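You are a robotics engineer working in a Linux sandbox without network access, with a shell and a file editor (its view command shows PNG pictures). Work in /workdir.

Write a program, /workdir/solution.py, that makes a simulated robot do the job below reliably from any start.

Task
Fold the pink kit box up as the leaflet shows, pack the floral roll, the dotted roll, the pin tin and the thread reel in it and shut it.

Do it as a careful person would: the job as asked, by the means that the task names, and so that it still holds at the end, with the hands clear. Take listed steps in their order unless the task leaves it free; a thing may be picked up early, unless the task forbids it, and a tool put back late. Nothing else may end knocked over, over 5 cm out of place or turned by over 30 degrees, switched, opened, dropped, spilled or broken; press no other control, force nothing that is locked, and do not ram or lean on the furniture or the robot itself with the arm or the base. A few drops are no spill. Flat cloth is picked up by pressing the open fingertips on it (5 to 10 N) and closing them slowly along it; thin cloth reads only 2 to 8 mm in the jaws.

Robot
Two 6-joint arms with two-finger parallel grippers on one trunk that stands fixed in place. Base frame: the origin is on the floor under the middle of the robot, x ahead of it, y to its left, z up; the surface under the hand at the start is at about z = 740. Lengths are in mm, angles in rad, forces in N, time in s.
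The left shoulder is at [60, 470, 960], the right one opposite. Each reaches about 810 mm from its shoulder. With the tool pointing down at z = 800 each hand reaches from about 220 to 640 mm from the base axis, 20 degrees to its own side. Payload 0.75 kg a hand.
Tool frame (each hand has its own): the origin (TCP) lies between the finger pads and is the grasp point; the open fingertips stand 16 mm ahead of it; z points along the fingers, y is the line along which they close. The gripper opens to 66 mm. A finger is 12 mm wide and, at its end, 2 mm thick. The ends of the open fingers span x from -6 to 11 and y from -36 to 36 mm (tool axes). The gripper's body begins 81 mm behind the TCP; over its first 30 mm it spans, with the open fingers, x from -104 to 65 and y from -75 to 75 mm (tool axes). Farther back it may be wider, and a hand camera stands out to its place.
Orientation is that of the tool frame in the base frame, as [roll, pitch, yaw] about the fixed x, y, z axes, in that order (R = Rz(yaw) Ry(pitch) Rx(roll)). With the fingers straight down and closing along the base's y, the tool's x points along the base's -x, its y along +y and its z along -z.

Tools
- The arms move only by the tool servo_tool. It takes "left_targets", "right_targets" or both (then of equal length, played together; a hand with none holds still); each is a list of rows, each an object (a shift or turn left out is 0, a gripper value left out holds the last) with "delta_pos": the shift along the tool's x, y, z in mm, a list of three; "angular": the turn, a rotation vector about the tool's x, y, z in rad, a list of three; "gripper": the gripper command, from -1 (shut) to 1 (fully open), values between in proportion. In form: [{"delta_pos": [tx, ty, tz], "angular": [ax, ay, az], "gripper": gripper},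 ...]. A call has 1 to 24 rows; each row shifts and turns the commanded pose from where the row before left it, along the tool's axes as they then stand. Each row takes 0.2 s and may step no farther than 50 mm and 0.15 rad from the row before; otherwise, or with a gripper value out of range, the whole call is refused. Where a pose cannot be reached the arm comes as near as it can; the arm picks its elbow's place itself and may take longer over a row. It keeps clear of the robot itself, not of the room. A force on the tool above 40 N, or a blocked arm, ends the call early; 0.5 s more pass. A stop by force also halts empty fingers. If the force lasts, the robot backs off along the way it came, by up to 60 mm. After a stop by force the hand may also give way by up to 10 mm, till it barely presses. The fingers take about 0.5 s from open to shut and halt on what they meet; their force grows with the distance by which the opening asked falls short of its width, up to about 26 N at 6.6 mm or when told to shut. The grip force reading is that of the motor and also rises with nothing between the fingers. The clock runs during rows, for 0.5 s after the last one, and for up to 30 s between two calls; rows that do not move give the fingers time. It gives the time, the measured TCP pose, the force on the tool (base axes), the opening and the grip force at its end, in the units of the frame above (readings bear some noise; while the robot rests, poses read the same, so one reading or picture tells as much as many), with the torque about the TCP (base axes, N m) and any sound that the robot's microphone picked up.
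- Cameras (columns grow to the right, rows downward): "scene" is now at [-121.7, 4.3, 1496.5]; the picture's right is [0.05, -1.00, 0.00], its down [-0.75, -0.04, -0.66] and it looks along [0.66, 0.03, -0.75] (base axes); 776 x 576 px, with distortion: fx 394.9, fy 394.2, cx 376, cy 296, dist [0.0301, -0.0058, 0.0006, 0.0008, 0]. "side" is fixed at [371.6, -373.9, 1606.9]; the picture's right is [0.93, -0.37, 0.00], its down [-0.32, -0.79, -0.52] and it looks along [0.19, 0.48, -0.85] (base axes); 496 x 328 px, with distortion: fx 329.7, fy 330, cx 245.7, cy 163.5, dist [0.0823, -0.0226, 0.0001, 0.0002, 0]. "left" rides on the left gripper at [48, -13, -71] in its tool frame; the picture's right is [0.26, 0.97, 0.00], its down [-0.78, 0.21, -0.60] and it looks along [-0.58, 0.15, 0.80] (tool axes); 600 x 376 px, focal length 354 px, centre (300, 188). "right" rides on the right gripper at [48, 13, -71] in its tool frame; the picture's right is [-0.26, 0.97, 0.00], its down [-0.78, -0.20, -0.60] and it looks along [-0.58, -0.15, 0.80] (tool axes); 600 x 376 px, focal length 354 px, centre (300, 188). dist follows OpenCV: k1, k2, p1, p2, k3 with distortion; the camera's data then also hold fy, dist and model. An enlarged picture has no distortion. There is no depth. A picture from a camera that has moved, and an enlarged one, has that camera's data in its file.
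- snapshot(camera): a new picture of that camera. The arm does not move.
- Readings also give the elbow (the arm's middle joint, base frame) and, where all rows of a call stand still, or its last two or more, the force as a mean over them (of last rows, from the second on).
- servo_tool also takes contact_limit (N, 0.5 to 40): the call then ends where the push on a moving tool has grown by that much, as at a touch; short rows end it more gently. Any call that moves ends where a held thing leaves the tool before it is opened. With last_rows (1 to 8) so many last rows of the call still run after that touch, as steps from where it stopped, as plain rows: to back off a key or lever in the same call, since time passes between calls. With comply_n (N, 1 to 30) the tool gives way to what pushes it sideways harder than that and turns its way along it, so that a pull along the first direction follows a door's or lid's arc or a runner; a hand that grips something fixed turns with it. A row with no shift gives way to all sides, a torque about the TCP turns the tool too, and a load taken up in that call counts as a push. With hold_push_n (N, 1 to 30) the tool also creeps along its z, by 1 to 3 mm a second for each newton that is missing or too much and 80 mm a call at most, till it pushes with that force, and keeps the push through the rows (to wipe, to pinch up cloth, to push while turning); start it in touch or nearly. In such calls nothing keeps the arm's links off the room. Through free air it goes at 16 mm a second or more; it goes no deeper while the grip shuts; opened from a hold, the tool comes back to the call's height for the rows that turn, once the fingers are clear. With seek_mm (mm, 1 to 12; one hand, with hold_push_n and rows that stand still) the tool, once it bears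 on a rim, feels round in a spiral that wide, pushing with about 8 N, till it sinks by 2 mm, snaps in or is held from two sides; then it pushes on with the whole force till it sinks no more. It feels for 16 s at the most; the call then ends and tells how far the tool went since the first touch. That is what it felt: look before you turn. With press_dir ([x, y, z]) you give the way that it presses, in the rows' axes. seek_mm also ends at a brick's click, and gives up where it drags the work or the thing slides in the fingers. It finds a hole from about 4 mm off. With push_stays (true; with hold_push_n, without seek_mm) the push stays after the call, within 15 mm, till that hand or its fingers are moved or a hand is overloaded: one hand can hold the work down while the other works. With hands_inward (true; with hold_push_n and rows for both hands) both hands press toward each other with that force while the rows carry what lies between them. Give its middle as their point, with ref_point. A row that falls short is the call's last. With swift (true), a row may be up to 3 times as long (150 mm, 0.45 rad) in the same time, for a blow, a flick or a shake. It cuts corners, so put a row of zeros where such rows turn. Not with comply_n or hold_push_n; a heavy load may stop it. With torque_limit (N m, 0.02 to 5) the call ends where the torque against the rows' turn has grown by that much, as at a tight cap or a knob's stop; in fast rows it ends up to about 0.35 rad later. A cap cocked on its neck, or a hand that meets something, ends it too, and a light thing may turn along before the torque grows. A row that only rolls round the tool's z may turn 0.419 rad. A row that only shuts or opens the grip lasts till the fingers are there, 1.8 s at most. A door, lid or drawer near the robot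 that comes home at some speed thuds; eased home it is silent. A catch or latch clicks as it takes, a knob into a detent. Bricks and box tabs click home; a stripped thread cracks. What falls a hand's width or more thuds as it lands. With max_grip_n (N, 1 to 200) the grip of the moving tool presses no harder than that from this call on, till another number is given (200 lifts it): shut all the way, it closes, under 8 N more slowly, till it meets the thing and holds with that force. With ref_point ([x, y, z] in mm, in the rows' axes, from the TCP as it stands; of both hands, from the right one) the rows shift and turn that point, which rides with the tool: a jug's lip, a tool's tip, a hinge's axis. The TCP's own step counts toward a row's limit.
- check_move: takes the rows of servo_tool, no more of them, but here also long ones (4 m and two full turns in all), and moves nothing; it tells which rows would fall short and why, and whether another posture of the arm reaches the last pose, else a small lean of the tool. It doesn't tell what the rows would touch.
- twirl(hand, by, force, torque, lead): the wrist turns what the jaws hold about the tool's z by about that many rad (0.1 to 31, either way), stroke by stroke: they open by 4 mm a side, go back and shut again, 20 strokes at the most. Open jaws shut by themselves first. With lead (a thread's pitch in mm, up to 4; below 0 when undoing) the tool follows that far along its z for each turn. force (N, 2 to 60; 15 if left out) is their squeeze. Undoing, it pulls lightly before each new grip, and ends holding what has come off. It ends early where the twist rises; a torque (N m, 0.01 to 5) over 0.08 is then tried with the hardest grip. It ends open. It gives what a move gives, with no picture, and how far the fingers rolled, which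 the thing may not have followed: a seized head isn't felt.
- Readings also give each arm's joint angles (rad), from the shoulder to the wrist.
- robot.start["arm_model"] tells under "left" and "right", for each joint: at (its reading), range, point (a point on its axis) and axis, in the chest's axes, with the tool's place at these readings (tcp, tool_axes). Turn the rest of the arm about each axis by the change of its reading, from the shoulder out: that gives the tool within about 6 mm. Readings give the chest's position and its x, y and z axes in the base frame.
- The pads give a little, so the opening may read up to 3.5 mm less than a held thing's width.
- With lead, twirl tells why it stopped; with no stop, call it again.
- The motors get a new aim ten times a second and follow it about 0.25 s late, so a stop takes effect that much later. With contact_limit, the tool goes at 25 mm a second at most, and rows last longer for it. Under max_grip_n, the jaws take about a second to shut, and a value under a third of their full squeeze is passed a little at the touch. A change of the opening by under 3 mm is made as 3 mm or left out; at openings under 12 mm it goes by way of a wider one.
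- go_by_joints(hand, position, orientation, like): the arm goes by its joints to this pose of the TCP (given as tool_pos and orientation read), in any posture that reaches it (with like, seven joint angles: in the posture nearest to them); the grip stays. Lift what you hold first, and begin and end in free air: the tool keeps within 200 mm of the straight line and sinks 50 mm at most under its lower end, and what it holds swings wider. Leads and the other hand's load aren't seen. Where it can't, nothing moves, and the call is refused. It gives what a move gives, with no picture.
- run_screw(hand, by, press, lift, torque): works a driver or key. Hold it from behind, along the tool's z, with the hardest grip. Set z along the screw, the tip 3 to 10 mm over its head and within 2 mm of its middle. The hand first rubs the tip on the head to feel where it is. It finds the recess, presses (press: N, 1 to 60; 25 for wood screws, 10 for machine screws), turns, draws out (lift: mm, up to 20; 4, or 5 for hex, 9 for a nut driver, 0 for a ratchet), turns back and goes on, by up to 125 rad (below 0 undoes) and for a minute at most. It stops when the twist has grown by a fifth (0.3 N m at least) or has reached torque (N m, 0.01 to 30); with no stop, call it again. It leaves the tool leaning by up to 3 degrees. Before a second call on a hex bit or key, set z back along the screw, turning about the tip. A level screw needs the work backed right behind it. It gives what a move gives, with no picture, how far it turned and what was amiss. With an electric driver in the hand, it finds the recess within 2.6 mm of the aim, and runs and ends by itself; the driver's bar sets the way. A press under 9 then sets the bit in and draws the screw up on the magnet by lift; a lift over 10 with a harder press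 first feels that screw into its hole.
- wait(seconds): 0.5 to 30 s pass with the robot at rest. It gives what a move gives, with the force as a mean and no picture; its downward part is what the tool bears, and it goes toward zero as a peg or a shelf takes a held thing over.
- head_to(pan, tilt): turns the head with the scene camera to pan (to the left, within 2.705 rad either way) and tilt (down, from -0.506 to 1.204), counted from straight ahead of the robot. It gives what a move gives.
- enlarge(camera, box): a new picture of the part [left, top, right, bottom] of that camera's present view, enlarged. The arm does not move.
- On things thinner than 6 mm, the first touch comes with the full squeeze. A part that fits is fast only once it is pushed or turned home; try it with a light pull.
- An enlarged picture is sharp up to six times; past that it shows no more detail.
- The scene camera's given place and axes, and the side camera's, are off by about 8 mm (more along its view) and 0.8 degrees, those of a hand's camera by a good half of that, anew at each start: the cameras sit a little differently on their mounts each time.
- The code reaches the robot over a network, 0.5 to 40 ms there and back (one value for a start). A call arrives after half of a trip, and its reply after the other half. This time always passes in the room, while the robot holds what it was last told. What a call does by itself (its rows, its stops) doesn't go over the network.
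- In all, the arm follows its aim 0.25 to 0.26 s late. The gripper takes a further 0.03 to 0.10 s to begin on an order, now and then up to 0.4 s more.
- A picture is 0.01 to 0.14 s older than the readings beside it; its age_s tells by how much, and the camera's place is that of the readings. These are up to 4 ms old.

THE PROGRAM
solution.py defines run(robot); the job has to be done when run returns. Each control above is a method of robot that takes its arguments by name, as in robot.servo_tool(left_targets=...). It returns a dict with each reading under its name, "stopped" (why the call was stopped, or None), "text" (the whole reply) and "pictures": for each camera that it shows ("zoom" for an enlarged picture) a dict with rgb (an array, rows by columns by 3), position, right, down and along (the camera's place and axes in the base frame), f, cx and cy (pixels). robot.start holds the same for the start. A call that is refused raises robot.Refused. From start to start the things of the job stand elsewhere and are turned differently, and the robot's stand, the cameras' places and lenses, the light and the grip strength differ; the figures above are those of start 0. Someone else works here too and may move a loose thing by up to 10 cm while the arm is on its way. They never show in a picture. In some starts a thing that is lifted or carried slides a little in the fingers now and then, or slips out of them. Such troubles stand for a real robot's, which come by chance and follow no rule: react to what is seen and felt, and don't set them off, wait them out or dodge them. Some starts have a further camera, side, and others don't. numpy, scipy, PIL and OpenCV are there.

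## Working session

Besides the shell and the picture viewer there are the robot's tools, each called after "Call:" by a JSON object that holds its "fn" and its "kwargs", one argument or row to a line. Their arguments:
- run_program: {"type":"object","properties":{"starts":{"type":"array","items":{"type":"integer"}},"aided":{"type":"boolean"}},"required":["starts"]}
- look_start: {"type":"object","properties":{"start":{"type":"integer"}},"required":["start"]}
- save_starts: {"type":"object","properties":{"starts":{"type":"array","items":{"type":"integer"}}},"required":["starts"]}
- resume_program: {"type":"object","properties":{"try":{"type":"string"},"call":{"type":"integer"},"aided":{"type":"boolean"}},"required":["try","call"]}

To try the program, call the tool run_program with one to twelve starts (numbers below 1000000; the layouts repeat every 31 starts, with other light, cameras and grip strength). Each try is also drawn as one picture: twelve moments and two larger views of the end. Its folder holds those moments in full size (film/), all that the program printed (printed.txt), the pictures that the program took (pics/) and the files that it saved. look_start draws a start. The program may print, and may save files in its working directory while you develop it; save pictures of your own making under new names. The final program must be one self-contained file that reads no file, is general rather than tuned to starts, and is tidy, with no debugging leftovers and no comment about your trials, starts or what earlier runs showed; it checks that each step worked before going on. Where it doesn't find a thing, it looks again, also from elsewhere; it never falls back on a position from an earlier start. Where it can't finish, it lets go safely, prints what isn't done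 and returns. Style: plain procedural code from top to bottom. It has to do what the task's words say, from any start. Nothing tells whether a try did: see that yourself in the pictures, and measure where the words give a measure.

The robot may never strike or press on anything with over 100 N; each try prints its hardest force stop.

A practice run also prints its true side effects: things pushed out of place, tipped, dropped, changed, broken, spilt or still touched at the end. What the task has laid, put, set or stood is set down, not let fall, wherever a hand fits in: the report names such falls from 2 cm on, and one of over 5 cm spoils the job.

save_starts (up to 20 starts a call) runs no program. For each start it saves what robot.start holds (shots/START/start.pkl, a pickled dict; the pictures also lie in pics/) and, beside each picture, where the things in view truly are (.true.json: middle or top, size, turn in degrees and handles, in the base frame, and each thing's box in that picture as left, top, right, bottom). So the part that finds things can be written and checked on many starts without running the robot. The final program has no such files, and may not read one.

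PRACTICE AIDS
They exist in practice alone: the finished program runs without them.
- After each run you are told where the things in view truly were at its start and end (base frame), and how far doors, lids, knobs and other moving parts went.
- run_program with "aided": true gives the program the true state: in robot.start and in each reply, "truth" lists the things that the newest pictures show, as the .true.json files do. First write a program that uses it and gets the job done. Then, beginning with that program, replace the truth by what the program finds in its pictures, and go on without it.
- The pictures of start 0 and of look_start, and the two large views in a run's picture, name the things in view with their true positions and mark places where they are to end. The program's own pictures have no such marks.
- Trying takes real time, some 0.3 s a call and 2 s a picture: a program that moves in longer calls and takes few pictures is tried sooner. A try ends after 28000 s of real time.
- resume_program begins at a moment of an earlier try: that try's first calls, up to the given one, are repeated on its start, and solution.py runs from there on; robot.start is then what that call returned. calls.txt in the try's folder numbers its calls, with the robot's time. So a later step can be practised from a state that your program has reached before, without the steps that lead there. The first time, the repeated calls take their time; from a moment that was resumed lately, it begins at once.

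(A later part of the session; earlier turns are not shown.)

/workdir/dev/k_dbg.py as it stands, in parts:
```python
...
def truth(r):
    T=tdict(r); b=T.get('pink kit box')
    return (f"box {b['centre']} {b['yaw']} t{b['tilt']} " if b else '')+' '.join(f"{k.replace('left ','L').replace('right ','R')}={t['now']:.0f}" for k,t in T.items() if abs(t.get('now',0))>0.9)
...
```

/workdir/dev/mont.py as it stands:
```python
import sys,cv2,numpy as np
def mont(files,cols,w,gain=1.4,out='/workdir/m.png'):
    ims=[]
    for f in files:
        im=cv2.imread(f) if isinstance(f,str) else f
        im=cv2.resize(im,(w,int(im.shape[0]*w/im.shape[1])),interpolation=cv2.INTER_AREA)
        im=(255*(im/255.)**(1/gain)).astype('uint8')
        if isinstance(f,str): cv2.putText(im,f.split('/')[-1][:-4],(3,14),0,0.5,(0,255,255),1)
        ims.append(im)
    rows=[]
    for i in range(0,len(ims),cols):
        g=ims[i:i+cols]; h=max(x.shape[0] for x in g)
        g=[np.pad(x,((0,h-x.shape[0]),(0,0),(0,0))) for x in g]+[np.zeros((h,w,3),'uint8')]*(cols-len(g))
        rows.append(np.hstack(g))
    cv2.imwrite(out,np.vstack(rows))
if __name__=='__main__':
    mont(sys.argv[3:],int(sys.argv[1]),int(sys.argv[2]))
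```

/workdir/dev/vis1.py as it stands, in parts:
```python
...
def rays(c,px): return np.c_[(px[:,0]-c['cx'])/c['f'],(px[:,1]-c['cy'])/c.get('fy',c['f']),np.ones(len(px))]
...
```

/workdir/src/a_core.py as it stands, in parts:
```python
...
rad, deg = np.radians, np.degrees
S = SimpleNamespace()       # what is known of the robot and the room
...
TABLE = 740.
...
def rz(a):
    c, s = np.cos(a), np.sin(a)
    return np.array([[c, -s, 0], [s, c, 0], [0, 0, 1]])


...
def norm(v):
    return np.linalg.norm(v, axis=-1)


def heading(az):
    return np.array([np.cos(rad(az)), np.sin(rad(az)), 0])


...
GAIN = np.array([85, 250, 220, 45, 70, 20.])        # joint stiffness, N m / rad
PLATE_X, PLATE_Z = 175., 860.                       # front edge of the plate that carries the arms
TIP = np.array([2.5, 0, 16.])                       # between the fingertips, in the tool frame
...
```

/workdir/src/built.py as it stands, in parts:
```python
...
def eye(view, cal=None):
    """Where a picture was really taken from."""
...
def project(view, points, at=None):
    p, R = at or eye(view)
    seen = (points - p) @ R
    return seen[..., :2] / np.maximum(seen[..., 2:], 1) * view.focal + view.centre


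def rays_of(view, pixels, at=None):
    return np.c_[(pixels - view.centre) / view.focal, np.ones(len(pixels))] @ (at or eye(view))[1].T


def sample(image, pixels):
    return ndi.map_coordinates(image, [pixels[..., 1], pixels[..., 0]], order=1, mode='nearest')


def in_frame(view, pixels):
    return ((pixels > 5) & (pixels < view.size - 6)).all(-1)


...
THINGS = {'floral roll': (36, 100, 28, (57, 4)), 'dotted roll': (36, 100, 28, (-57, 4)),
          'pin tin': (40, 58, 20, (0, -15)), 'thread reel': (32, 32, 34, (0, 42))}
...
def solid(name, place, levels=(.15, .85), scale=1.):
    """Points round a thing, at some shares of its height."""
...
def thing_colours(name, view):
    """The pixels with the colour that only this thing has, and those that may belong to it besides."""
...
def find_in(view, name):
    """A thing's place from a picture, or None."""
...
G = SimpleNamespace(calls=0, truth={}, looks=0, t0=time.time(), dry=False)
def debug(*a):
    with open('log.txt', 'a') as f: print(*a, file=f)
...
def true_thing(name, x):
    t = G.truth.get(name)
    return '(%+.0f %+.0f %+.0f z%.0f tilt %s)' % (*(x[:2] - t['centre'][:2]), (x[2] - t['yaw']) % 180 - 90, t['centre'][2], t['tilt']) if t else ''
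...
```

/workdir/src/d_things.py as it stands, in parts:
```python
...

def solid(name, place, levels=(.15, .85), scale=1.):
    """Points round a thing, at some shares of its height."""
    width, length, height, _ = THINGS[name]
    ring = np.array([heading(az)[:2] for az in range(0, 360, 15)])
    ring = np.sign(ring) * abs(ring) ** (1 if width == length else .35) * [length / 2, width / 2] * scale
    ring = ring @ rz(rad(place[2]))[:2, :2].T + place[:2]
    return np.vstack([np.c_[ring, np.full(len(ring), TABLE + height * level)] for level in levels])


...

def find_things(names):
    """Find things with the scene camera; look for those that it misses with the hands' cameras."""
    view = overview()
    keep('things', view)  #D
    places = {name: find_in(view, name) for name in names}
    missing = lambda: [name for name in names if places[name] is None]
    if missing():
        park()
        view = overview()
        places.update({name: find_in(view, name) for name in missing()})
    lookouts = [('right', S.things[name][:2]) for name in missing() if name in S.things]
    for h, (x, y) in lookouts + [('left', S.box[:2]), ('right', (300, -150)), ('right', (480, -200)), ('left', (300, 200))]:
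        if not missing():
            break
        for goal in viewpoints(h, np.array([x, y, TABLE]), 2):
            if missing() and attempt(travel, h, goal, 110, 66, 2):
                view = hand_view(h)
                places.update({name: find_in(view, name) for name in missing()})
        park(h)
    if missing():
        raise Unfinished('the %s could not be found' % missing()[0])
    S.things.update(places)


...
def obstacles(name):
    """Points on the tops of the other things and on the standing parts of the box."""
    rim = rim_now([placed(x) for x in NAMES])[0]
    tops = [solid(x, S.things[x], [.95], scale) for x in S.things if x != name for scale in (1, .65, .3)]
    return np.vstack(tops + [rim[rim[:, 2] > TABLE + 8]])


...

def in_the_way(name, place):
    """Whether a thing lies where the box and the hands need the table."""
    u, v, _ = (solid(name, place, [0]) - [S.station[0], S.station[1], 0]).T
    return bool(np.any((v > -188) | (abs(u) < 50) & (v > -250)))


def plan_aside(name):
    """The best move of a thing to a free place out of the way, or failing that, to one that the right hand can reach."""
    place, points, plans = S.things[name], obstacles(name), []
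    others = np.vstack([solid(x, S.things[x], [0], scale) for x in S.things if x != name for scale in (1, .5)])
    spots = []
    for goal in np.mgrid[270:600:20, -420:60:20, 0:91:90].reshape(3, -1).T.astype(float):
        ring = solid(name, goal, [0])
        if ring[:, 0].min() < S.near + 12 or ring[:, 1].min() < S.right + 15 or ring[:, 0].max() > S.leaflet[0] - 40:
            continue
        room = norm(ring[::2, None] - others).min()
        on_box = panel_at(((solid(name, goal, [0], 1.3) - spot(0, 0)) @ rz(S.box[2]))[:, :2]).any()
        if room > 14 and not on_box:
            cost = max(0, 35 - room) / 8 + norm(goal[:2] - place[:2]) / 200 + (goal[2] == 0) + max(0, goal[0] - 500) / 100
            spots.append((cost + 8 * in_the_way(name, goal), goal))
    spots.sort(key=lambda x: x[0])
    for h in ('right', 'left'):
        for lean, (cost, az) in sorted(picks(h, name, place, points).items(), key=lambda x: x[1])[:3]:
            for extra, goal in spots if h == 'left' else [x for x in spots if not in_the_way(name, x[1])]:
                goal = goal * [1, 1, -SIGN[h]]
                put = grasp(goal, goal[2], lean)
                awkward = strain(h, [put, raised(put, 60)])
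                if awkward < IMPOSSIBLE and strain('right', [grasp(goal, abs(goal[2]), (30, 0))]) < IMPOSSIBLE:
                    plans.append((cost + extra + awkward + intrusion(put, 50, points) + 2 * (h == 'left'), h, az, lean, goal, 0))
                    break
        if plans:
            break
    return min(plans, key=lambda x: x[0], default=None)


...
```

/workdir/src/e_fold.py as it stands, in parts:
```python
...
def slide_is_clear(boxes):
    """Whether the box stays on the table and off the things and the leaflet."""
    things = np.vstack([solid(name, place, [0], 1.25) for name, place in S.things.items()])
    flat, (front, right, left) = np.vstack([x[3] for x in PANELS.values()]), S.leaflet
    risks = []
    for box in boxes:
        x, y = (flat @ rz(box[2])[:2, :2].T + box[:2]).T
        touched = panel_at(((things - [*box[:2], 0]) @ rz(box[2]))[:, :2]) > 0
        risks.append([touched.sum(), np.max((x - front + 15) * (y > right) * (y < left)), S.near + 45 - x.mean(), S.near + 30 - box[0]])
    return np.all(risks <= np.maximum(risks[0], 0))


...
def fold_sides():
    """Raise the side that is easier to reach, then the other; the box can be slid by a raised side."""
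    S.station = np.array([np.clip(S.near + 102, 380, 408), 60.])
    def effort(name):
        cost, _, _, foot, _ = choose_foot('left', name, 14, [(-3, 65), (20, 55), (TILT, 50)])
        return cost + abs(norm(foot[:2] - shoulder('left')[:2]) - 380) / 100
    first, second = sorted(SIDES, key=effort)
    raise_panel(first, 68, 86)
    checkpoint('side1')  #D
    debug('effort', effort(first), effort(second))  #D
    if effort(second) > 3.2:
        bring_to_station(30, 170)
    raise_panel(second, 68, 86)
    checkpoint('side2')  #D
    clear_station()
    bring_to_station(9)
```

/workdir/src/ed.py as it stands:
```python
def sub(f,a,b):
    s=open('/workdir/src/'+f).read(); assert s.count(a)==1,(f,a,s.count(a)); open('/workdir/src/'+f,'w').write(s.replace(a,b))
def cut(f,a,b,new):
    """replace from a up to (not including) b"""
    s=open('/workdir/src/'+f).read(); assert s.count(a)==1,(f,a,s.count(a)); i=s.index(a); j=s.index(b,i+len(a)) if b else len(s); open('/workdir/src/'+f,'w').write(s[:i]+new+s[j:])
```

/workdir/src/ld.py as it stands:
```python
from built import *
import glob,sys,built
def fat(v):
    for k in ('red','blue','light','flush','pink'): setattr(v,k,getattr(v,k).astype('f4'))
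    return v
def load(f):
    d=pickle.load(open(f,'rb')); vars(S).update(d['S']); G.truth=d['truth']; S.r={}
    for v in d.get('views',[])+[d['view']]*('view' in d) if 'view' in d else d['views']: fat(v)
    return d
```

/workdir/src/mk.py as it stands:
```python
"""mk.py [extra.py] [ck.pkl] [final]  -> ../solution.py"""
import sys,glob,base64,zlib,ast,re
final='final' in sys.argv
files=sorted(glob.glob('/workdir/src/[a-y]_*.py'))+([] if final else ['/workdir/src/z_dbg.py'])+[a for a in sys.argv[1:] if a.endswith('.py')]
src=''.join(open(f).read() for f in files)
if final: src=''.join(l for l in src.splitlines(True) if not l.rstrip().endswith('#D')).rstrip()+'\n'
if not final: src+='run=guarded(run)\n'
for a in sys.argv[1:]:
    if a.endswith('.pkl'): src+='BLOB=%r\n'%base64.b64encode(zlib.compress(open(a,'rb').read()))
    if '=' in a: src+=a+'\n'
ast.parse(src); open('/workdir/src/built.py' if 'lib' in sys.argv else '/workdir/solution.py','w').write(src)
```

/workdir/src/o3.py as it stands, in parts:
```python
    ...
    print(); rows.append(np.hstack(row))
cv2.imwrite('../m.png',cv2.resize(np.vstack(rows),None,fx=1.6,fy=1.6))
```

Call:
{"fn": "run_program", "kwargs": {
  "starts": [23,17,0,28],
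  "aided": true
}}

```text
start 23: the program ran to its end; ended at 398 s after 210 calls; force stops 0; side effects: none; picture: runs/060_start23/film.png
truly, at the start (base frame, mm): pink kit box middle [433.0, 218.0, 741.0], turned -5.0 degrees; floral roll middle [382.0, -68.0, 754.0], turned -16.0 degrees; pink kit box inside top [433.0, 220.0, 743.0], turned -5.0 degrees; dotted roll middle [484.0, -190.0, 754.0], turned 75.0 degrees; pin tin middle [279.0, -169.0, 750.0], turned -100.0 degrees; thread reel middle [299.0, -107.0, 757.0], turned 174.0 degrees; pink kit box left front ear middle [301.0, 127.0, 741.0], turned to -0.0 degrees (shut 90.0, open 0.0); pink kit box inner wall middle [421.0, 68.0, 741.0], turned to 0.0 degrees (shut 90.0, open 0.0); pink kit box left side middle [309.0, 228.0, 741.0], turned to 0.0 degrees (shut 90.0, open 0.0); pink kit box wall top middle [423.0, 94.0, 741.0], turned to -0.0 degrees (shut 90.0, open 0.0); pink kit box front wall middle [425.0, 119.0, 741.0], turned to -0.0 degrees (shut 90.0, open 0.0); pink kit box left back ear middle [317.0, 327.0, 741.0], turned to 0.0 degrees (shut 90.0, open 0.0); pink kit box right front ear middle [548.0, 107.0, 741.0], turned to -0.0 degrees (shut 90.0, open 0.0); pink kit box back wall middle [440.0, 317.0, 741.0], turned to -0.0 degrees (shut 90.0, open 0.0)
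truly, at the end (base frame, mm): pink kit box middle [371.0, 66.0, 742.0], turned 1.0 degrees; floral roll middle [307.0, -276.0, 754.0], turned 0.0 degrees; pink kit box inside top [371.0, 68.0, 743.0], turned 1.0 degrees; dotted roll middle [484.0, -190.0, 754.0], turned 75.0 degrees; pin tin middle [279.0, -169.0, 750.0], turned -100.0 degrees; thread reel middle [366.0, -219.0, 757.0], turned -156.0 degrees; pink kit box lid flap middle [367.0, 349.0, 742.0], turned to 0.0 degrees (shut 90.0, open 0.0); pink kit box left lid wing middle [254.0, 261.0, 742.0], turned to 0.0 degrees (shut 90.0, open 0.0); pink kit box lid middle [368.0, 259.0, 741.0], turned to 0.1 degrees (shut 90.0, open 0.0); pink kit box right lid wing middle [482.0, 264.0, 742.0], turned to 0.1 degrees (shut 90.0, open 0.0); pink kit box inner wall middle [373.0, -84.0, 742.0], turned to 0.0 degrees (shut 90.0, open 0.0); pink kit box left back ear middle [264.0, 163.0, 764.0], turned to -0.2 degrees (shut 90.0, open 0.0); pink kit box wall top middle [373.0, -59.0, 742.0], turned to 0.0 degrees (shut 90.0, open 0.0); pink kit box left front ear middle [267.0, -37.0, 764.0], turned to -0.1 degrees (shut 90.0, open 0.0); pink kit box back wall middle [370.0, 165.0, 742.0], turned to -0.2 degrees (shut 90.0, open 0.0); pink kit box front wall middle [372.0, -33.0, 742.0], turned to 0.4 degrees (shut 90.0, open 0.0)
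truly, parts that move: pink kit box left front ear turns from 90 (shut) to 0 (open) degrees: -0 at the start, -8 to -0 on the way, -0.1 at the end; pink kit box inner wall turns from 90 (shut) to 0 (open) degrees: 0 at the start, 0 to 0 on the way, 0 at the end; pink kit box left side turns from 90 (shut) to 0 (open) degrees: 0 at the start, 0 to 138.2 on the way, 80.1 at the end; pink kit box wall top turns from 90 (shut) to 0 (open) degrees: -0 at the start, -0 to -0 on the way, 0 at the end; pink kit box front wall turns from 90 (shut) to 0 (open) degrees: -0 at the start, -0 to 0.4 on the way, 0.4 at the end; pink kit box left back ear turns from 90 (shut) to 0 (open) degrees: 0 at the start, -7.9 to 0 on the way, -0.2 at the end; pink kit box right front ear turns from 90 (shut) to 0 (open) degrees: -0 at the start, -12.4 to 0.2 on the way, 0.1 at the end; pink kit box back wall turns from 90 (shut) to 0 (open) degrees: -0 at the start, -0.4 to 0.1 on the way, -0.2 at the end
Gave up, as the left back ear would not stay in. Not done: turning the ears in, folding the front wall, folding the lid's wings and flap, packing the things, shutting the lid.

start 17: the program ran to its end; ended at 453 s after 210 calls; force stops 0; side effects: none; picture: runs/060_start17/film.png
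truly, at the start (base frame, mm): pink kit box middle [339.0, 295.0, 741.0], turned -19.0 degrees; floral roll middle [448.0, 28.0, 754.0], turned -97.0 degrees; pink kit box inside top [340.0, 297.0, 743.0], turned -19.0 degrees; dotted roll middle [428.0, -77.0, 754.0], turned 6.0 degrees; pin tin middle [329.0, -104.0, 750.0], turned -64.0 degrees; thread reel middle [261.0, -6.0, 757.0], turned -179.0 degrees; pink kit box back wall middle [371.0, 389.0, 741.0], turned to -0.0 degrees (shut 90.0, open 0.0); pink kit box right back ear middle [489.0, 349.0, 741.0], turned to 0.0 degrees (shut 90.0, open 0.0); pink kit box right lid wing middle [511.0, 444.0, 741.0], turned to 0.0 degrees (shut 90.0, open 0.0); pink kit box lid middle [402.0, 478.0, 741.0], turned to 0.0 degrees (shut 90.0, open 0.0); pink kit box right side middle [457.0, 255.0, 741.0], turned to 0.0 degrees (shut 90.0, open 0.0); pink kit box lid flap middle [430.0, 563.0, 741.0], turned to 0.0 degrees (shut 90.0, open 0.0); pink kit box left lid wing middle [295.0, 518.0, 741.0], turned to 0.0 degrees (shut 90.0, open 0.0); pink kit box left back ear middle [254.0, 429.0, 741.0], turned to 0.0 degrees (shut 90.0, open 0.0); pink kit box left side middle [222.0, 335.0, 741.0], turned to 0.0 degrees (shut 90.0, open 0.0); pink kit box inner wall middle [291.0, 153.0, 741.0], turned to 0.0 degrees (shut 90.0, open 0.0)
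truly, at the end (base frame, mm): pink kit box middle [331.0, 300.0, 742.0], turned -19.0 degrees; floral roll middle [448.0, 28.0, 754.0], turned -97.0 degrees; pink kit box inside top [332.0, 302.0, 743.0], turned -19.0 degrees; dotted roll middle [355.0, -110.0, 754.0], turned 21.0 degrees; pin tin middle [303.0, -158.0, 750.0], turned 0.0 degrees; thread reel middle [286.0, -239.0, 757.0], turned -149.0 degrees; pink kit box left back ear middle [246.0, 433.0, 742.0], turned to 0.1 degrees (shut 90.0, open 0.0); pink kit box back wall middle [363.0, 394.0, 742.0], turned to 0.0 degrees (shut 90.0, open 0.0); pink kit box left lid wing middle [287.0, 522.0, 742.0], turned to 0.0 degrees (shut 90.0, open 0.0); pink kit box lid middle [394.0, 483.0, 741.0], turned to -0.0 degrees (shut 90.0, open 0.0); pink kit box left side middle [214.0, 340.0, 742.0], turned to 0.0 degrees (shut 90.0, open 0.0); pink kit box right back ear middle [461.0, 360.0, 764.0], turned to -0.1 degrees (shut 90.0, open 0.0); pink kit box lid flap middle [423.0, 568.0, 741.0], turned to 0.0 degrees (shut 90.0, open 0.0); pink kit box right side middle [430.0, 266.0, 764.0], turned to 83.7 degrees (shut 90.0, open 0.0); pink kit box right lid wing middle [503.0, 449.0, 742.0], turned to 0.0 degrees (shut 90.0, open 0.0); pink kit box left front ear middle [181.0, 244.0, 742.0], turned to 0.0 degrees (shut 90.0, open 0.0)
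truly, parts that move: pink kit box back wall turns from 90 (shut) to 0 (open) degrees: -0 at the start, -0 to -0 on the way, 0 at the end; pink kit box right back ear turns from 90 (shut) to 0 (open) degrees: 0 at the start, -13.7 to 0 on the way, -0.1 at the end; pink kit box right lid wing turns from 90 (shut) to 0 (open) degrees: 0 at the start, 0 to 0 on the way, 0 at the end; pink kit box lid turns from 90 (shut) to 0 (open) degrees: 0 at the start, 0 to 0 on the way, -0 at the end; pink kit box right side turns from 90 (shut) to 0 (open) degrees: 0 at the start, 0 to 141 on the way, 83.7 at the end; pink kit box lid flap turns from 90 (shut) to 0 (open) degrees: 0 at the start, 0 to 0 on the way, 0 at the end; pink kit box left lid wing turns from 90 (shut) to 0 (open) degrees: 0 at the start, 0 to 0 on the way, 0 at the end; pink kit box left back ear turns from 90 (shut) to 0 (open) degrees: 0 at the start, 0 to 0.1 on the way, 0.1 at the end
Gave up, as the things could not be moved out of the way. Not done: raising the sides, turning the ears in, folding the front wall, folding the lid's wings and flap, packing the things, shutting the lid.

start 0: the program ran to its end; ended at 1354 s after 704 calls; force stops 12, the hardest at 42 N; side effects: none; picture: runs/060_start0/film.png
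truly, at the start (base frame, mm): pink kit box middle [550.0, 267.0, 741.0], turned 4.0 degrees; floral roll middle [587.0, -66.0, 754.0], turned -55.0 degrees; pink kit box inside top [550.0, 269.0, 743.0], turned 4.0 degrees; dotted roll middle [597.0, -192.0, 754.0], turned -45.0 degrees; pin tin middle [416.0, -183.0, 750.0], turned -107.0 degrees; thread reel middle [486.0, -79.0, 757.0], turned -180.0 degrees; pink kit box left side middle [426.0, 258.0, 741.0], turned to 0.0 degrees (shut 90.0, open 0.0); pink kit box left front ear middle [434.0, 156.0, 741.0], turned to -0.0 degrees (shut 90.0, open 0.0); pink kit box left back ear middle [419.0, 356.0, 741.0], turned to 0.0 degrees (shut 90.0, open 0.0); pink kit box front wall middle [557.0, 168.0, 741.0], turned to -0.0 degrees (shut 90.0, open 0.0); pink kit box wall top middle [559.0, 142.0, 741.0], turned to -0.0 degrees (shut 90.0, open 0.0); pink kit box inner wall middle [561.0, 117.0, 741.0], turned to 0.0 degrees (shut 90.0, open 0.0); pink kit box back wall middle [543.0, 366.0, 741.0], turned to -0.0 degrees (shut 90.0, open 0.0); pink kit box left lid wing middle [422.0, 454.0, 741.0], turned to 0.0 degrees (shut 90.0, open 0.0); pink kit box right side middle [674.0, 276.0, 741.0], turned to 0.0 degrees (shut 90.0, open 0.0); pink kit box lid middle [536.0, 460.0, 741.0], turned to 0.0 degrees (shut 90.0, open 0.0)
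truly, at the end (base frame, mm): pink kit box middle [403.0, 62.0, 742.0], turned 0.0 degrees; floral roll middle [511.0, -284.0, 754.0], turned -1.0 degrees; pink kit box inside top [403.0, 64.0, 743.0], turned 0.0 degrees; dotted roll middle [597.0, -192.0, 754.0], turned -45.0 degrees; pin tin middle [425.0, -222.0, 750.0], turned -1.0 degrees; thread reel middle [487.0, -164.0, 757.0], turned -119.0 degrees; pink kit box lid flap middle [402.0, 345.0, 742.0], turned to 0.0 degrees (shut 90.0, open 0.0); pink kit box left lid wing middle [288.0, 258.0, 742.0], turned to 0.0 degrees (shut 90.0, open 0.0); pink kit box lid middle [402.0, 256.0, 742.0], turned to 0.0 degrees (shut 90.0, open 0.0); pink kit box right lid wing middle [516.0, 259.0, 742.0], turned to 0.2 degrees (shut 90.0, open 0.0); pink kit box wall top middle [403.0, -42.0, 781.0], turned to 21.7 degrees (shut 90.0, open 0.0); pink kit box left back ear middle [322.0, 138.0, 768.0], turned to 84.9 degrees (shut 90.0, open 0.0); pink kit box inner wall middle [403.0, -27.0, 799.0], turned to 63.1 degrees (shut 90.0, open 0.0); pink kit box back wall middle [403.0, 162.0, 742.0], turned to -0.0 degrees (shut 90.0, open 0.0); pink kit box front wall middle [403.0, -28.0, 760.0], turned to 52.7 degrees (shut 90.0, open 0.0); pink kit box left front ear middle [325.0, -6.0, 769.0], turned to 99.3 degrees (shut 90.0, open 0.0)
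truly, parts that move: pink kit box left side turns from 90 (shut) to 0 (open) degrees: 0 at the start, 0 to 136.1 on the way, 79.2 at the end; pink kit box left front ear turns from 90 (shut) to 0 (open) degrees: -0 at the start, -3.4 to 166.6 on the way, 99.3 at the end; pink kit box left back ear turns from 90 (shut) to 0 (open) degrees: 0 at the start, -3.4 to 143.7 on the way, 84.9 at the end; pink kit box front wall turns from 90 (shut) to 0 (open) degrees: -0 at the start, -0.1 to 92.8 on the way, 52.7 at the end; pink kit box wall top turns from 90 (shut) to 0 (open) degrees: -0 at the start, -0 to 70.8 on the way, 21.7 at the end; pink kit box inner wall turns from 90 (shut) to 0 (open) degrees: 0 at the start, 0 to 114.7 on the way, 63.1 at the end; pink kit box back wall turns from 90 (shut) to 0 (open) degrees: -0 at the start, -0.2 to 1.1 on the way, -0 at the end; pink kit box left lid wing turns from 90 (shut) to 0 (open) degrees: 0 at the start, 0 to 0 on the way, 0 at the end
Gave up, as the front wall would not lock. Not done: folding the front wall, folding the lid's wings and flap, packing the things, shutting the lid.

start 28: the program ran to its end; ended at 1181 s after 619 calls; force stops 1, the hardest at 40 N; side effects: none; picture: runs/060_start28/film.png
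truly, at the start (base frame, mm): pink kit box middle [407.0, 340.0, 741.0], turned -93.0 degrees; floral roll middle [470.0, 33.0, 754.0], turned 46.0 degrees; pink kit box inside top [409.0, 340.0, 743.0], turned -93.0 degrees; dotted roll middle [471.0, -60.0, 754.0], turned 83.0 degrees; pin tin middle [362.0, -104.0, 750.0], turned -74.0 degrees; thread reel middle [320.0, -5.0, 757.0], turned -151.0 degrees; pink kit box front wall middle [308.0, 345.0, 741.0], turned to -0.0 degrees (shut 90.0, open 0.0); pink kit box wall top middle [282.0, 346.0, 741.0], turned to -0.0 degrees (shut 90.0, open 0.0); pink kit box inner wall middle [257.0, 347.0, 741.0], turned to 0.0 degrees (shut 90.0, open 0.0); pink kit box left front ear middle [312.0, 469.0, 741.0], turned to -0.0 degrees (shut 90.0, open 0.0); pink kit box left side middle [413.0, 464.0, 741.0], turned to 0.0 degrees (shut 90.0, open 0.0); pink kit box right front ear middle [299.0, 221.0, 741.0], turned to -0.0 degrees (shut 90.0, open 0.0); pink kit box right side middle [401.0, 216.0, 741.0], turned to 0.0 degrees (shut 90.0, open 0.0); pink kit box back wall middle [506.0, 335.0, 741.0], turned to -0.0 degrees (shut 90.0, open 0.0); pink kit box left back ear middle [512.0, 459.0, 741.0], turned to 0.0 degrees (shut 90.0, open 0.0); pink kit box right back ear middle [500.0, 211.0, 741.0], turned to 0.0 degrees (shut 90.0, open 0.0)
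truly, at the end (base frame, mm): pink kit box middle [369.0, 62.0, 742.0], turned 0.0 degrees; floral roll middle [363.0, -242.0, 754.0], turned 0.0 degrees; pink kit box inside top [369.0, 64.0, 743.0], turned 0.0 degrees; dotted roll middle [522.0, -183.0, 754.0], turned 180.0 degrees; pin tin middle [441.0, -163.0, 750.0], turned -1.0 degrees; thread reel middle [244.0, -166.0, 757.0], turned -110.0 degrees; pink kit box inner wall middle [369.0, -23.0, 793.0], turned to 72.3 degrees (shut 90.0, open 0.0); pink kit box wall top middle [369.0, -43.0, 781.0], turned to 31.2 degrees (shut 90.0, open 0.0); pink kit box front wall middle [369.0, -29.0, 759.0], turned to 52.2 degrees (shut 90.0, open 0.0); pink kit box right side middle [473.0, 63.0, 764.0], turned to 82.9 degrees (shut 90.0, open 0.0); pink kit box right front ear middle [445.0, -11.0, 767.0], turned to 90.0 degrees (shut 90.0, open 0.0); pink kit box right back ear middle [447.0, 134.0, 767.0], turned to 94.0 degrees (shut 90.0, open 0.0); pink kit box left front ear middle [293.0, -16.0, 767.0], turned to 82.6 degrees (shut 90.0, open 0.0); pink kit box left side middle [265.0, 61.0, 764.0], turned to 83.8 degrees (shut 90.0, open 0.0); pink kit box back wall middle [368.0, 161.0, 742.0], turned to 0.0 degrees (shut 90.0, open 0.0); pink kit box left back ear middle [289.0, 136.0, 767.0], turned to 86.2 degrees (shut 90.0, open 0.0)
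truly, parts that move: pink kit box front wall turns from 90 (shut) to 0 (open) degrees: -0 at the start, -0.1 to 91.4 on the way, 52.2 at the end; pink kit box wall top turns from 90 (shut) to 0 (open) degrees: -0 at the start, -0 to 75 on the way, 31.2 at the end; pink kit box inner wall turns from 90 (shut) to 0 (open) degrees: 0 at the start, 0 to 121.4 on the way, 72.3 at the end; pink kit box left front ear turns from 90 (shut) to 0 (open) degrees: -0 at the start, -13.1 to 139.4 on the way, 82.6 at the end; pink kit box left side turns from 90 (shut) to 0 (open) degrees: 0 at the start, 0 to 140.7 on the way, 83.8 at the end; pink kit box right front ear turns from 90 (shut) to 0 (open) degrees: -0 at the start, -9.5 to 153.2 on the way, 90 at the end; pink kit box right side turns from 90 (shut) to 0 (open) degrees: 0 at the start, 0 to 139 on the way, 82.9 at the end; pink kit box back wall turns from 90 (shut) to 0 (open) degrees: -0 at the start, -0.4 to 0.8 on the way, 0 at the end
Gave up, as the front wall would not lock. Not done: folding the front wall, folding the lid's wings and flap, packing the things, shutting the lid.
```

```bash
cd /workdir/runs; cat > ../lg.sh <<'E'
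#!/bin/sh
# lg.sh RUN START FROM_PATTERN [N]
grep -v -e shares -e ' lift |' /workdir/runs/$1_start$2/log.txt | sed -n "/$3/,\$p" | head -${4:-60} | cut -c1-170
E
chmod +x ../lg.sh; ../lg.sh 060 23 'survey done' 95
```

```text
== survey done: call 45, clock 81, real 114 | 
stroke left side from 0 goal 137 cost 1.2 at 0
   grazing -2.3
   bears 27
   bite 58.6 | t-2.5 w56.8 g9 l6 z26 I(0.4 -0.2) foot 2.0
   top 51.9 | t43.1 w50.4 g9 l10 z29 I(-0.0 -0.6) foot 2.0
     peek c55 Lside=58
  c58 t103 box 439 218 -4.9 (+7 -1 +0) Lside=26(26)
stroke left side from 26 goal 137 cost 1.2 at 0
   bears 21
   bite 58.2 | t-2.2 w55.7 g8 l3 z27 I(0.2 0.2) foot 1.8
STOP stopped in row 14 (left hand): the held thing left the tool; the commanded pose is now the measured one
   top 43.9 | t43.1 w36.7 g2 l3 z30 I(0.7 -0.2) foot 1.8
     peek c68 Lside=71
  c71 t122 box 456 219 -3.9 (+7 -0 +0) Lside=50(50)
stroke left side from 50 goal 137 cost 1.2 at 0
   bears 24
   bite 51.0 | t-2.0 w45.6 g1 l1 z23 I(1.7 -0.0) foot 1.8
   top 18.2 | t43.4 w13.3 g4 l8 z30 I(1.4 -0.5) foot 1.8
     peek c79 Lbe=-8 Lfe=-8 Lside=138
  c82 t150 box 455 219 -4.1 (+6 -0 -0) Lside=81(82)
== side1 done: call 82, clock 150, real 250 | Lside=81
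effort 1.3473380754555386 3.7889100440722574
   found floral roll [388.2 -68.6  74.6] misfit 3.3 (+6 -1 +1 z754 tilt 0)
   found dotted roll [ 487.8 -191.7  -14.6] misfit 5.3 (+4 -2 +0 z754 tilt 0)
   found pin tin [ 285.5 -169.4  170.6] misfit 0.8 (+7 -0 +1 z750 tilt 0)
   found thread reel [ 306.2 -107.5  142.5] misfit 1.0 (+7 -1 +58 z757 tilt 0)
shift thread reel right cost 1.6 az 60 lean (0, 0) to [ 370. -220.   90.]
   found thread reel [ 304.4 -107.7   60. ] misfit 2.1 (+5 -1 -24 z757 tilt 0)
   grip 31.0
   let go at 31.0 [ 0.2 -0.5  0.6]
   found floral roll [388.1 -68.7  74.6] misfit 3.3 (+6 -1 +1 z754 tilt 0)
   found dotted roll [ 487.7 -191.5  -14.6] misfit 5.1 (+4 -2 +0 z754 tilt 0)
   found pin tin [ 285.6 -169.5  170. ] misfit 0.9 (+7 -1 +0 z750 tilt 0)
   found thread reel [ 374.5 -220.6  142.5] misfit 1.1 (+8 -2 +28 z757 tilt 0)
shift floral roll right cost 2.5 az 75 lean (0, 0) to [ 310. -280.   90.]
   found floral roll [387.9 -69.3  75.2] misfit 2.0 (+6 -1 +1 z754 tilt 0)
   grip 35.3
   let go at 35.3 [-0.  -0.5 -0.4]
   found floral roll [ 313.2 -279.    88.9] misfit 3.1 (+6 -3 -1 z754 tilt 0)
   found dotted roll [ 488.1 -191.7  164.6] misfit 4.9 (+4 -2 -0 z754 tilt 0)
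   found pin tin [ 285.5 -169.5   -9.7] misfit 0.9 (+6 -0 +0 z750 tilt 0)
   found thread reel [ 374.5 -220.6    7.5] misfit 1.2 (+8 -2 +74 z757 tilt 0)
slide cost 1.1 left side 0 0 1 5 [417.6 224.5  -0. ] [380. 230.   0.]
   card 1.7 [ 1.9 -1.   0.1]
  c112 t209 box 381 232 -0.1 (+7 +0 -0) Lside=80(81)
stroke right side from 0 goal 137 cost 1.1 at 0
   grazing -2.4
   bears 26
   bite 58.6 | t-2.5 w58.0 g5 l5 z28 I(0.1 0.0) foot 2.1
   top 52.5 | t42.6 w40.5 g0 l9 z21 I(0.4 -0.3) foot 2.1
     peek c123 Lside=81 Rside=20
  c126 t236 box 378 233 0.4 (+6 +0 -1) Rside=21(20)
stroke right side from 21 goal 137 cost 1.1 at 0
   bears 26
   bite 58.3 | t-2.1 w57.0 g5 l2 z31 I(-0.1 -0.1) foot 2.0
   top 47.0 | t43.6 w42.6 g7 l8 z21 I(2.3 0.5) foot 2.0
     peek c133 Lside=81 Rside=82
  c136 t252 box 377 234 0.5 (+6 +1 -1) Rside=38(39)
stroke right side from 38 goal 137 cost 1.1 at 0
   bears 27
   bite 57.6 | t-2.3 w53.8 g4 l2 z32 I(0.0 0.2) foot 1.8
   top 18.3 | t43.4 w13.5 g8 l3 z26 I(1.3 0.2) foot 1.8
     peek c144 Lside=81 Rbe=-12 Rfe=-12 Rside=140
  c148 t282 box 377 234 0.5 (+6 +1 -1) Rside=82(83)
== side2 done: call 148, clock 282, real 464 | Lside=80 Rside=82
   found floral roll [ 313.7 -278.9   88. ] misfit 3.0 (+7 -3 -2 z754 tilt 0)
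   found dotted roll [ 487.8 -191.7  -15.4] misfit 5.0 (+4 -2 -0 z754 tilt 0)
   found pin tin [ 285.2 -169.8  -10.6] misfit 0.8 (+6 -1 -1 z750 tilt 0)
   found thread reel [ 374.3 -220.7  112.5] misfit 1.2 (+8 -2 -2 z757 tilt 0)
   found floral roll [ 313.1 -279.1   89.2] misfit 3.0 (+6 -3 -1 z754 tilt 0)
   found dotted roll [ 488.2 -191.7  -14.6] misfit 5.1 (+4 -2 +0 z754 tilt 0)
   found pin tin [ 285.4 -169.6   -9.1] misfit 0.9 (+6 -1 +1 z750 tilt 0)
   found thread reel [ 374.3 -220.5   97.5] misfit 1.4 (+8 -2 -17 z757 tilt 0)
slide cost 1.2 left side 0 0 1 10 [378.7 137.2   0. ] [380.  60.   0.]
   card 1.7 [ 1.8 -1.6 -1.5]
  c159 t301 box 376 66 0.8 (+5 -0 -0) Lside=80(80) Rside=81(83)
== fold_sides done: call 160, clock 306, real 502 | Lside=80 Rside=81
  c164 t313 box 375 66 0.6 (+4 -0 -0)
  c167 t317 box 376 66 0.6 (+5 -0 -0)
  c170 t322 box 376 66 0.6 (+5 -0 -0)
  c174 t330 box 376 66 0.6 (+5 -0 -0)
clamp left side cost 0.9 48 1
ASTRAY right [260.9  -6.2 813.2] [269.7  -3.9 769.9]
FAILED fold_ear the arm did not follow
  c184 t348 box 376 66 0.6 (+5 -0 -0) Lside=80 Lbe=-0(-0)
clamp left side cost 0.9 48 1
ASTRAY right [260.7  -4.7 813.7] [269.8  -3.9 769.9]
FAILED fold_ear the arm did not follow
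  c193 t364 box 376 66 0.6 (+5 -0 -0) Lside=80 Lbe=-0(-0)
clamp left side cost 0.9 48 1
ASTRAY right [260.4  -5.4 813.5] [269.9  -4.  769.9]
FAILED fold_ear the arm did not follow
  c202 t379 box 376 66 0.6 (+5 -0 -0) Lside=59 Lbe=2(-0)
clamp left side cost 10.4 42 1
```

```bash
cd /workdir/runs; grep -v -e shares 060_start17/log.txt | sed -n '/side1 done/,$p' | awk '!(/found/ && ++n>8 && !/dotted/)' | head -48 | cut -c1-130
```

```text
== side1 done: call 82, clock 161, real 261 | Rside=83
effort 10.896970724035022 11.70085624463176
   found floral roll [457.3  28.5 169.7] misfit 4.6 (+9 +1 -3 z754 tilt 0)
   found dotted roll [434.2 -78.8  90.4] misfit 4.4 (+6 -2 -6 z754 tilt 0)
   found pin tin [ 336.4 -105.4   27.9] misfit 0.6 (+7 -1 +2 z750 tilt 0)
   found thread reel [269.4  -6.2  82.5] misfit 0.9 (+8 -0 -8 z757 tilt 0)
shift pin tin right cost 1.4 az 28 lean (0, 0) to [ 310. -160.   90.]
   found pin tin [ 336.1 -105.5   27.1] misfit 1.6 (+7 -2 +1 z750 tilt 0)
   grip 39.4
   let go at 39.4 [-0.9 -1.1 -1.2]
   found floral roll [457.3  28.5 169.7] misfit 4.6 (+9 +1 -3 z754 tilt 0)
   found dotted roll [434.4 -78.9  90.8] misfit 4.3 (+6 -2 -5 z754 tilt 0)
   found pin tin [ 313.7 -163.2   91. ] misfit 1.1 (+7 -2 +1 z750 tilt 0)
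shift pin tin right cost 1.4 az 91 lean (0, 0) to [ 310. -160.   90.]
   grip 39.4
   let go at 39.4 [-2.1 -0.  -1.9]
   found dotted roll [434.4 -78.9  90.8] misfit 4.2 (+6 -2 -5 z754 tilt 0)
shift pin tin right cost 1.3 az 89 lean (0, 0) to [ 310. -160.   90.]
   grip 39.4
   let go at 39.4 [ 1.6 -1.3 -0.7]
   found dotted roll [434.1 -79.  -89.6] misfit 4.3 (+6 -2 -6 z754 tilt 0)
shift pin tin right cost 1.4 az 91 lean (0, 0) to [ 310. -160.   90.]
   grip 39.4
   let go at 39.4 [-1.5  0.8  0. ]
   found dotted roll [434.4 -78.9 -89.2] misfit 4.3 (+6 -2 -5 z754 tilt 0)
shift pin tin right cost 1.4 az 90 lean (0, 0) to [ 310. -160.   90.]
   grip 39.4
   let go at 39.4 [-0.6  0.5 -1. ]
   found dotted roll [434.1 -79.   90.4] misfit 4.3 (+6 -2 -6 z754 tilt 0)
shift pin tin right cost 1.4 az 91 lean (0, 0) to [ 310. -160.   90.]
   grip 39.4
   let go at 39.4 [-2.2  0.1  0.5]
   found dotted roll [434.4 -78.9 -89.2] misfit 4.3 (+6 -2 -5 z754 tilt 0)
shift thread reel right cost 2.1 az 60 lean (0, 0) to [ 290. -240.   90.]
   grip 30.7
   let go at 30.7 [-0.9 -1.5 -0.5]
   found dotted roll [434.4 -79.   90.8] misfit 4.2 (+6 -2 -5 z754 tilt 0)
shift dotted roll right cost 2.2 az 91 lean (0, 0) to [ 450. -180.   90.]
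   found dotted roll [434.7 -79.3  94.8] misfit 1.8 (+7 -2 -1 z754 tilt 0)
   grip 21.8
FAILED shift the dotted roll is not between the fingers
   found dotted roll [ 361.6 -111.7  106.5] misfit 4.2 (+7 -2 -4 z754 tilt 0)
shift dotted roll right cost 2.5 az 107 lean (0, 0) to [ 450. -180.   90.]
   found dotted roll [ 347.2 -117.6   83.3] misfit 5.6 (-8 -8 -28 z754 tilt 0)
FAILED shift the dotted roll has moved
   found dotted roll [ 361.6 -111.7  106.6] misfit 4.2 (+7 -2 -4 z754 tilt 0)
shift dotted roll right cost 2.5 az 107 lean (0, 0) to [ 450. -180.   90.]
   found dotted roll [ 347.  -117.7   83. ] misfit 5.6 (-8 -8 -28 z754 tilt 0)
```

```bash
cd /workdir/src; ls ../runs/060_start17/ | grep things | tr '\n' ' '; ls ../runs/060_start17/pics | tail -5; cat > o4.py <<'E'
from ld import *
rows=[]
for f in sys.argv[1:]:
    d=load(f); v=d['view']; row=[]
    n=int(f.split('_')[-1][:-4]); 
    for k in THINGS:
        if k not in G.truth: row.append(np.zeros((240,240,3),'uint8')); continue
        x=find_in(v,k); c=np.array(G.truth[k]['centre'])+[6,-1,0]
        u=project(v,c).astype(int); a=40; sl=np.s_[u[1]-a:u[1]+a,u[0]-a:u[0]+a]
        g=v.light[sl]/np.exp(np.maximum(np.maximum(v.red[sl],v.blue[sl]),0)); im=(np.stack([g*np.exp(v.blue[sl]),g,g*np.exp(v.red[sl])],-1)*1.4).clip(0,255).astype('uint8')
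        im=cv2.resize(im,None,fx=3,fy=3,interpolation=cv2.INTER_CUBIC); m=ndi.binary_opening(thing_colours(k,v)[0])[sl].repeat(3,0).repeat(3,1)
        im[m&~ndi.binary_erosion(m)]=255,255,255
        if x is not None:
            px=(project(v,solid(k,x))-u+a+.5)*3; cv2.polylines(im,[cv2.convexHull(px.astype('i4'))],True,(0,0,255))
        row.append(im)
    rows.append(np.hstack(row))
cv2.imwrite('../m.png',np.vstack(rows))
E
python3 mk.py lib; python3 o4.py $(ls ../runs/060_start17/things* | head -1) $(ls ../runs/060_start23/things* | head -1) $(ls ../runs/060_start0/things* | head -1)
```

```text
things_104.pkl things_114.pkl things_124.pkl things_134.pkl things_144.pkl things_154.pkl things_163.pkl things_169.pkl things_175.pkl things_181.pkl things_187.pkl things_193.pkl things_199.pkl things_205.pkl things_83.pkl things_94.pkl 239_zoom.png
242_zoom.json
242_zoom.png
245_zoom.json
245_zoom.png
```

View /workdir/m.png

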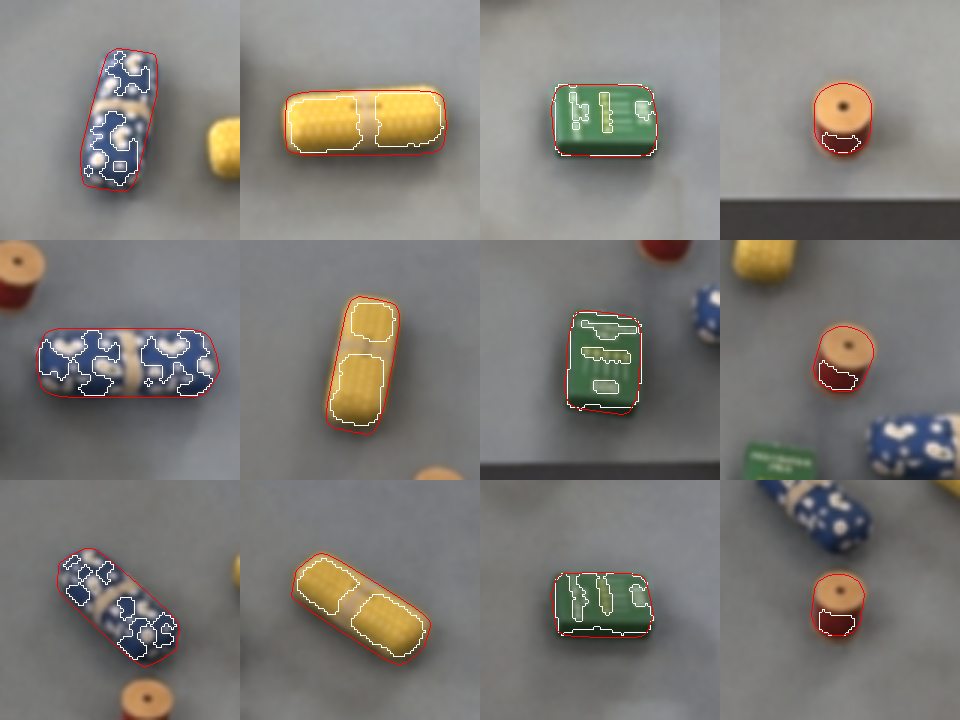

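```bash
cd /workdir; python3 dev/mont.py 3 330 runs/060_start17/pics/242_zoom.png runs/060_start17/pics/245_zoom.png runs/060_start17/pics/239_zoom.png; cd src; cat > /tmp/t.py <<'E'
import sys; sys.path.insert(0,'/workdir/src')
from ld import *
np.set_printoptions(precision=2)
for s in (17,23,0,28):
    d=load(sorted(glob.glob(f'../runs/060_start{s}/things*'))[0]); v=d['view']
    for k,dz in (('dotted roll',8),('thread reel',16),('floral roll',8)):
        c=np.array(G.truth[k]['centre'])+[6*(s!=0),-1,dz]; P=project(v,c+np.random.uniform(-11,11,(300,3))*[1,1,0])
        print(s,k[:3],'r',np.percentile(sample(v.red,P),[10,50,90]),'b',np.percentile(sample(v.blue,P),[10,50,90]),end=' ')
    print()
E
python3 /tmp/t.py
```

```text
17 dot r [0.16 0.2  0.23] b [-0.87 -0.62 -0.35] 17 thr r [0.28 0.29 0.31] b [-0.48 -0.46 -0.4 ] 17 flo r [-0.3  -0.01  0.12] b [-0.16  0.06  0.4 ] 
23 dot r [0.18 0.2  0.22] b [-0.8  -0.55 -0.37] 23 thr r [0.27 0.28 0.3 ] b [-0.42 -0.39 -0.36] 23 flo r [-0.19  0.02  0.12] b [-0.17  0.02  0.33] 
0 dot r [0.17 0.21 0.22] b [-0.83 -0.64 -0.35] 0 thr r [0.28 0.32 0.34] b [-0.47 -0.43 -0.33] 0 flo r [-0.28 -0.03  0.11] b [-0.11  0.11  0.42] 
28 dot r [0.17 0.19 0.21] b [-0.81 -0.73 -0.39] 28 thr r [0.28 0.3  0.33] b [-0.5  -0.45 -0.37] 28 flo r [-0.07  0.07  0.14] b [-0.19 -0.08  0.2 ] 
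```

View /workdir/m.png

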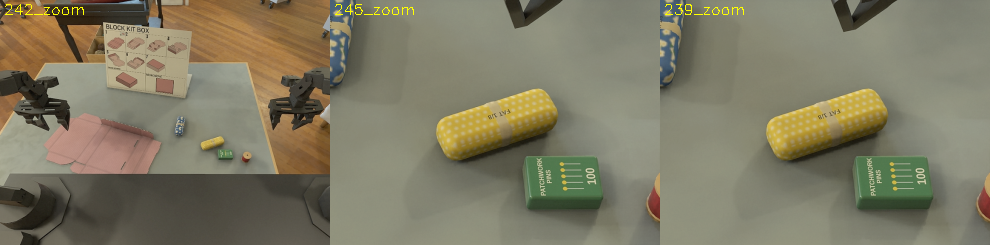

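```bash
cd /workdir/src; python3 - <<'E'
from ed import *
cut('d_things.py','def solid(','def find_things','''def solid(name, place, levels=(.02, .2, .5, .8, .98), scale=1.):
    """Points round a thing, at some shares of its height."""
    width, length, height, _ = THINGS[name]
    ring = np.array([heading(az)[:2] for az in range(0, 360, 15)])
    ring, points = np.sign(ring) * abs(ring) ** (1 if width == length else .3) * scale, []
    for level in levels:
        rounding = 13 * ('roll' in name) * (1 - np.sqrt(1 - (2 * level - 1) ** 2))
        outline = ring * (np.array([length, width]) / 2 - rounding) @ rz(rad(place[2]))[:2, :2].T + place[:2]
        points.append(np.c_[outline, np.full(len(ring), TABLE + height * level)])
    return np.vstack(points)


def thing_colours(name, view):
    """The pixels with the colour that only this thing has, and those that may belong to it besides."""
    red, blue = view.red, view.blue
    own, also = {
        'floral roll': lambda: ((blue - red > .3) & (blue > .15), (blue - red > .14) | (abs(red - .14) < .07) & (abs(blue + .2) < .1)),
        'dotted roll': lambda: ((blue < -.62) & (red > .08) & (red < .42), (red > .08) & (blue < -.25) & (blue < -1.7 * red)),
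        'pin tin': lambda: ((red < -.22) & (blue < .05), (red < -.12) & (blue < .05)),
        'thread reel': lambda: (red > .85, (red > .6) | (red > .2) & (blue < -.25) & (blue > -2 * red))}[name]()
    return ndi.binary_opening(own & (view.light > 30)), own | also


def find_in(view, name):
    """A thing's place from a picture, or None: where its colour is densest, its outline is fitted to the colours."""
    width, length, height, _ = THINGS[name]
    p, level, (own, likely) = eye(view)[0], TABLE + height / 2, thing_colours(name, view)
    flatten = lambda rays: p[:2] + rays[:, :2] * (level - p[2]) / np.minimum(rays[:, 2:], -1e-3)
    points = flatten(rays_of(view, np.argwhere(own)[:, ::-1]))
    points = points[(points[:, 0] > S.near - 60) & (points[:, 0] < 720) & (abs(points[:, 1] - S.right - 590) < 590)]
    points = points[::len(points) // 400 + 1]
    if len(points) < 12:
        return None
    middle = points[np.argmax((norm(points[:, None] - points) < length / 2).sum(1))]
    grid = np.r_[middle, level] + np.mgrid[-120:121, -120:121, :1][..., 0].transpose(1, 2, 0)
    pixels = project(view, grid)
    evidence = ndi.gaussian_filter((1.5 * sample(likely.astype('f4'), pixels) - .5) * in_frame(view, pixels), 2).astype('f4')
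    def fit(az):
        shape = np.zeros((141, 141), 'f4')
        outline = (flatten(solid(name, np.r_[middle, az]) - p) - middle + 70)[:, ::-1]
        cv2.fillPoly(shape, [cv2.convexHull(np.round(outline * 8).astype('i4'))], 1, shift=3)
        match = cv2.matchTemplate(evidence, shape / shape.sum(), cv2.TM_CCORR)
        return match.max(), *(middle + np.unravel_index(match.argmax(), match.shape) - 50), az
    rough = max(map(fit, range(0, 180, 6)))[3]
    score, *place = max(map(fit, range(rough - 5, rough + 6)))
    debug('   found', name, np.array(place), 'score %.2f' % score, true_thing(name, np.array(place)))  #D
    return np.array(place) if score > .2 else None


''')
s=open('d_things.py').read().replace("[0], scale)","[.5], scale)").replace("place, [0])","place, [.5])").replace("goal, [0])","goal, [.5])").replace("goal, [0], 1.3)","goal, [.5], 1.3)").replace("[.95], scale","[.5 + .3 * scale ** -.35], scale"); open('d_things.py','w').write(s)
sub('d_things.py',"[solid(x, S.things[x], [.5 + .3 * scale ** -.35], scale) for x in S.things if x != name for scale in (1, .65, .3)]","[solid(x, S.things[x], [.6, .98], scale) for x in S.things if x != name for scale in (1, .5)]")
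sub('e_fold.py',"place, [0], 1.25","place, [.5], 1.25")
cut('d_things.py','def in_the_way','def plan_aside','''def in_the_way(name, place, margin=0):
    """Whether a thing lies where the box and the hands need the table."""
    u, v, _ = (solid(name, place, [.5]) - [S.station[0], S.station[1], 0]).T
    return bool(np.any((v > -188 - margin) | (abs(u) < 50 + margin) & (v > -250 - margin)))


''')
sub('d_things.py',"cost + 8 * in_the_way(name, goal), goal","cost + 8 * in_the_way(name, goal, 12), goal")
sub('d_things.py',"not in_the_way(name, x[1])]","not in_the_way(name, x[1], 12)]")
sub('e_fold.py',"np.clip(S.near + 102, 380, 408)","np.clip(S.near + 102, 400, 408)")
sub('a_core.py',"PLATE_X, PLATE_Z = 175., 860.","PLATE_X, PLATE_Z = 180., 860.")
E
python3 mk.py lib; rm -f log.txt; python3 o4.py $(for s in 17 23 0 28; do ls ../runs/060_start$s/things* | head -1; done); cut -c9- log.txt
```

```text
 floral roll [457.9  28.4 172. ] score 0.53 (+10 +0 -1 z754 tilt 0)
 dotted roll [436.4 -78.2  95. ] score 0.98 (+8 -1 -1 z754 tilt 0)
 pin tin [ 310.7 -158.5   90. ] score 0.91 (+7 -2 +0 z750 tilt 0)
 thread reel [269.   -6.3 170. ] score 0.72 (+8 -0 +79 z757 tilt 0)
 floral roll [ 314.3 -279.4   88. ] score 0.57 (+7 -3 -2 z754 tilt 0)
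 dotted roll [ 490.6 -192.4  164. ] score 0.98 (+7 -2 -1 z754 tilt 0)
 pin tin [ 284.6 -170.3  170. ] score 0.87 (+6 -1 +0 z750 tilt 0)
 thread reel [ 374.2 -220.7  150. ] score 0.67 (+8 -2 +36 z757 tilt 0)
 floral roll [592.3 -62.9  35. ] score 0.47 (+5 +3 +0 z754 tilt 0)
 dotted roll [ 600.7 -189.8   44. ] score 0.98 (+4 +2 -1 z754 tilt 0)
 pin tin [ 428.1 -221.4   89. ] score 0.86 (+3 +1 +0 z750 tilt 0)
 thread reel [491.5 -77.3 170. ] score 0.74 (+5 +2 +80 z757 tilt 0)
 floral roll [481.3  33.7 139. ] score 0.41 (+11 +1 +3 z754 tilt 0)
 dotted roll [480.6 -60.7 172. ] score 0.97 (+10 -1 -1 z754 tilt 0)
 pin tin [ 372.1 -103.9   18. ] score 0.91 (+10 +0 +2 z750 tilt 0)
 thread reel [331.3  -4.4 173. ] score 0.73 (+11 +1 +54 z757 tilt 0)
```

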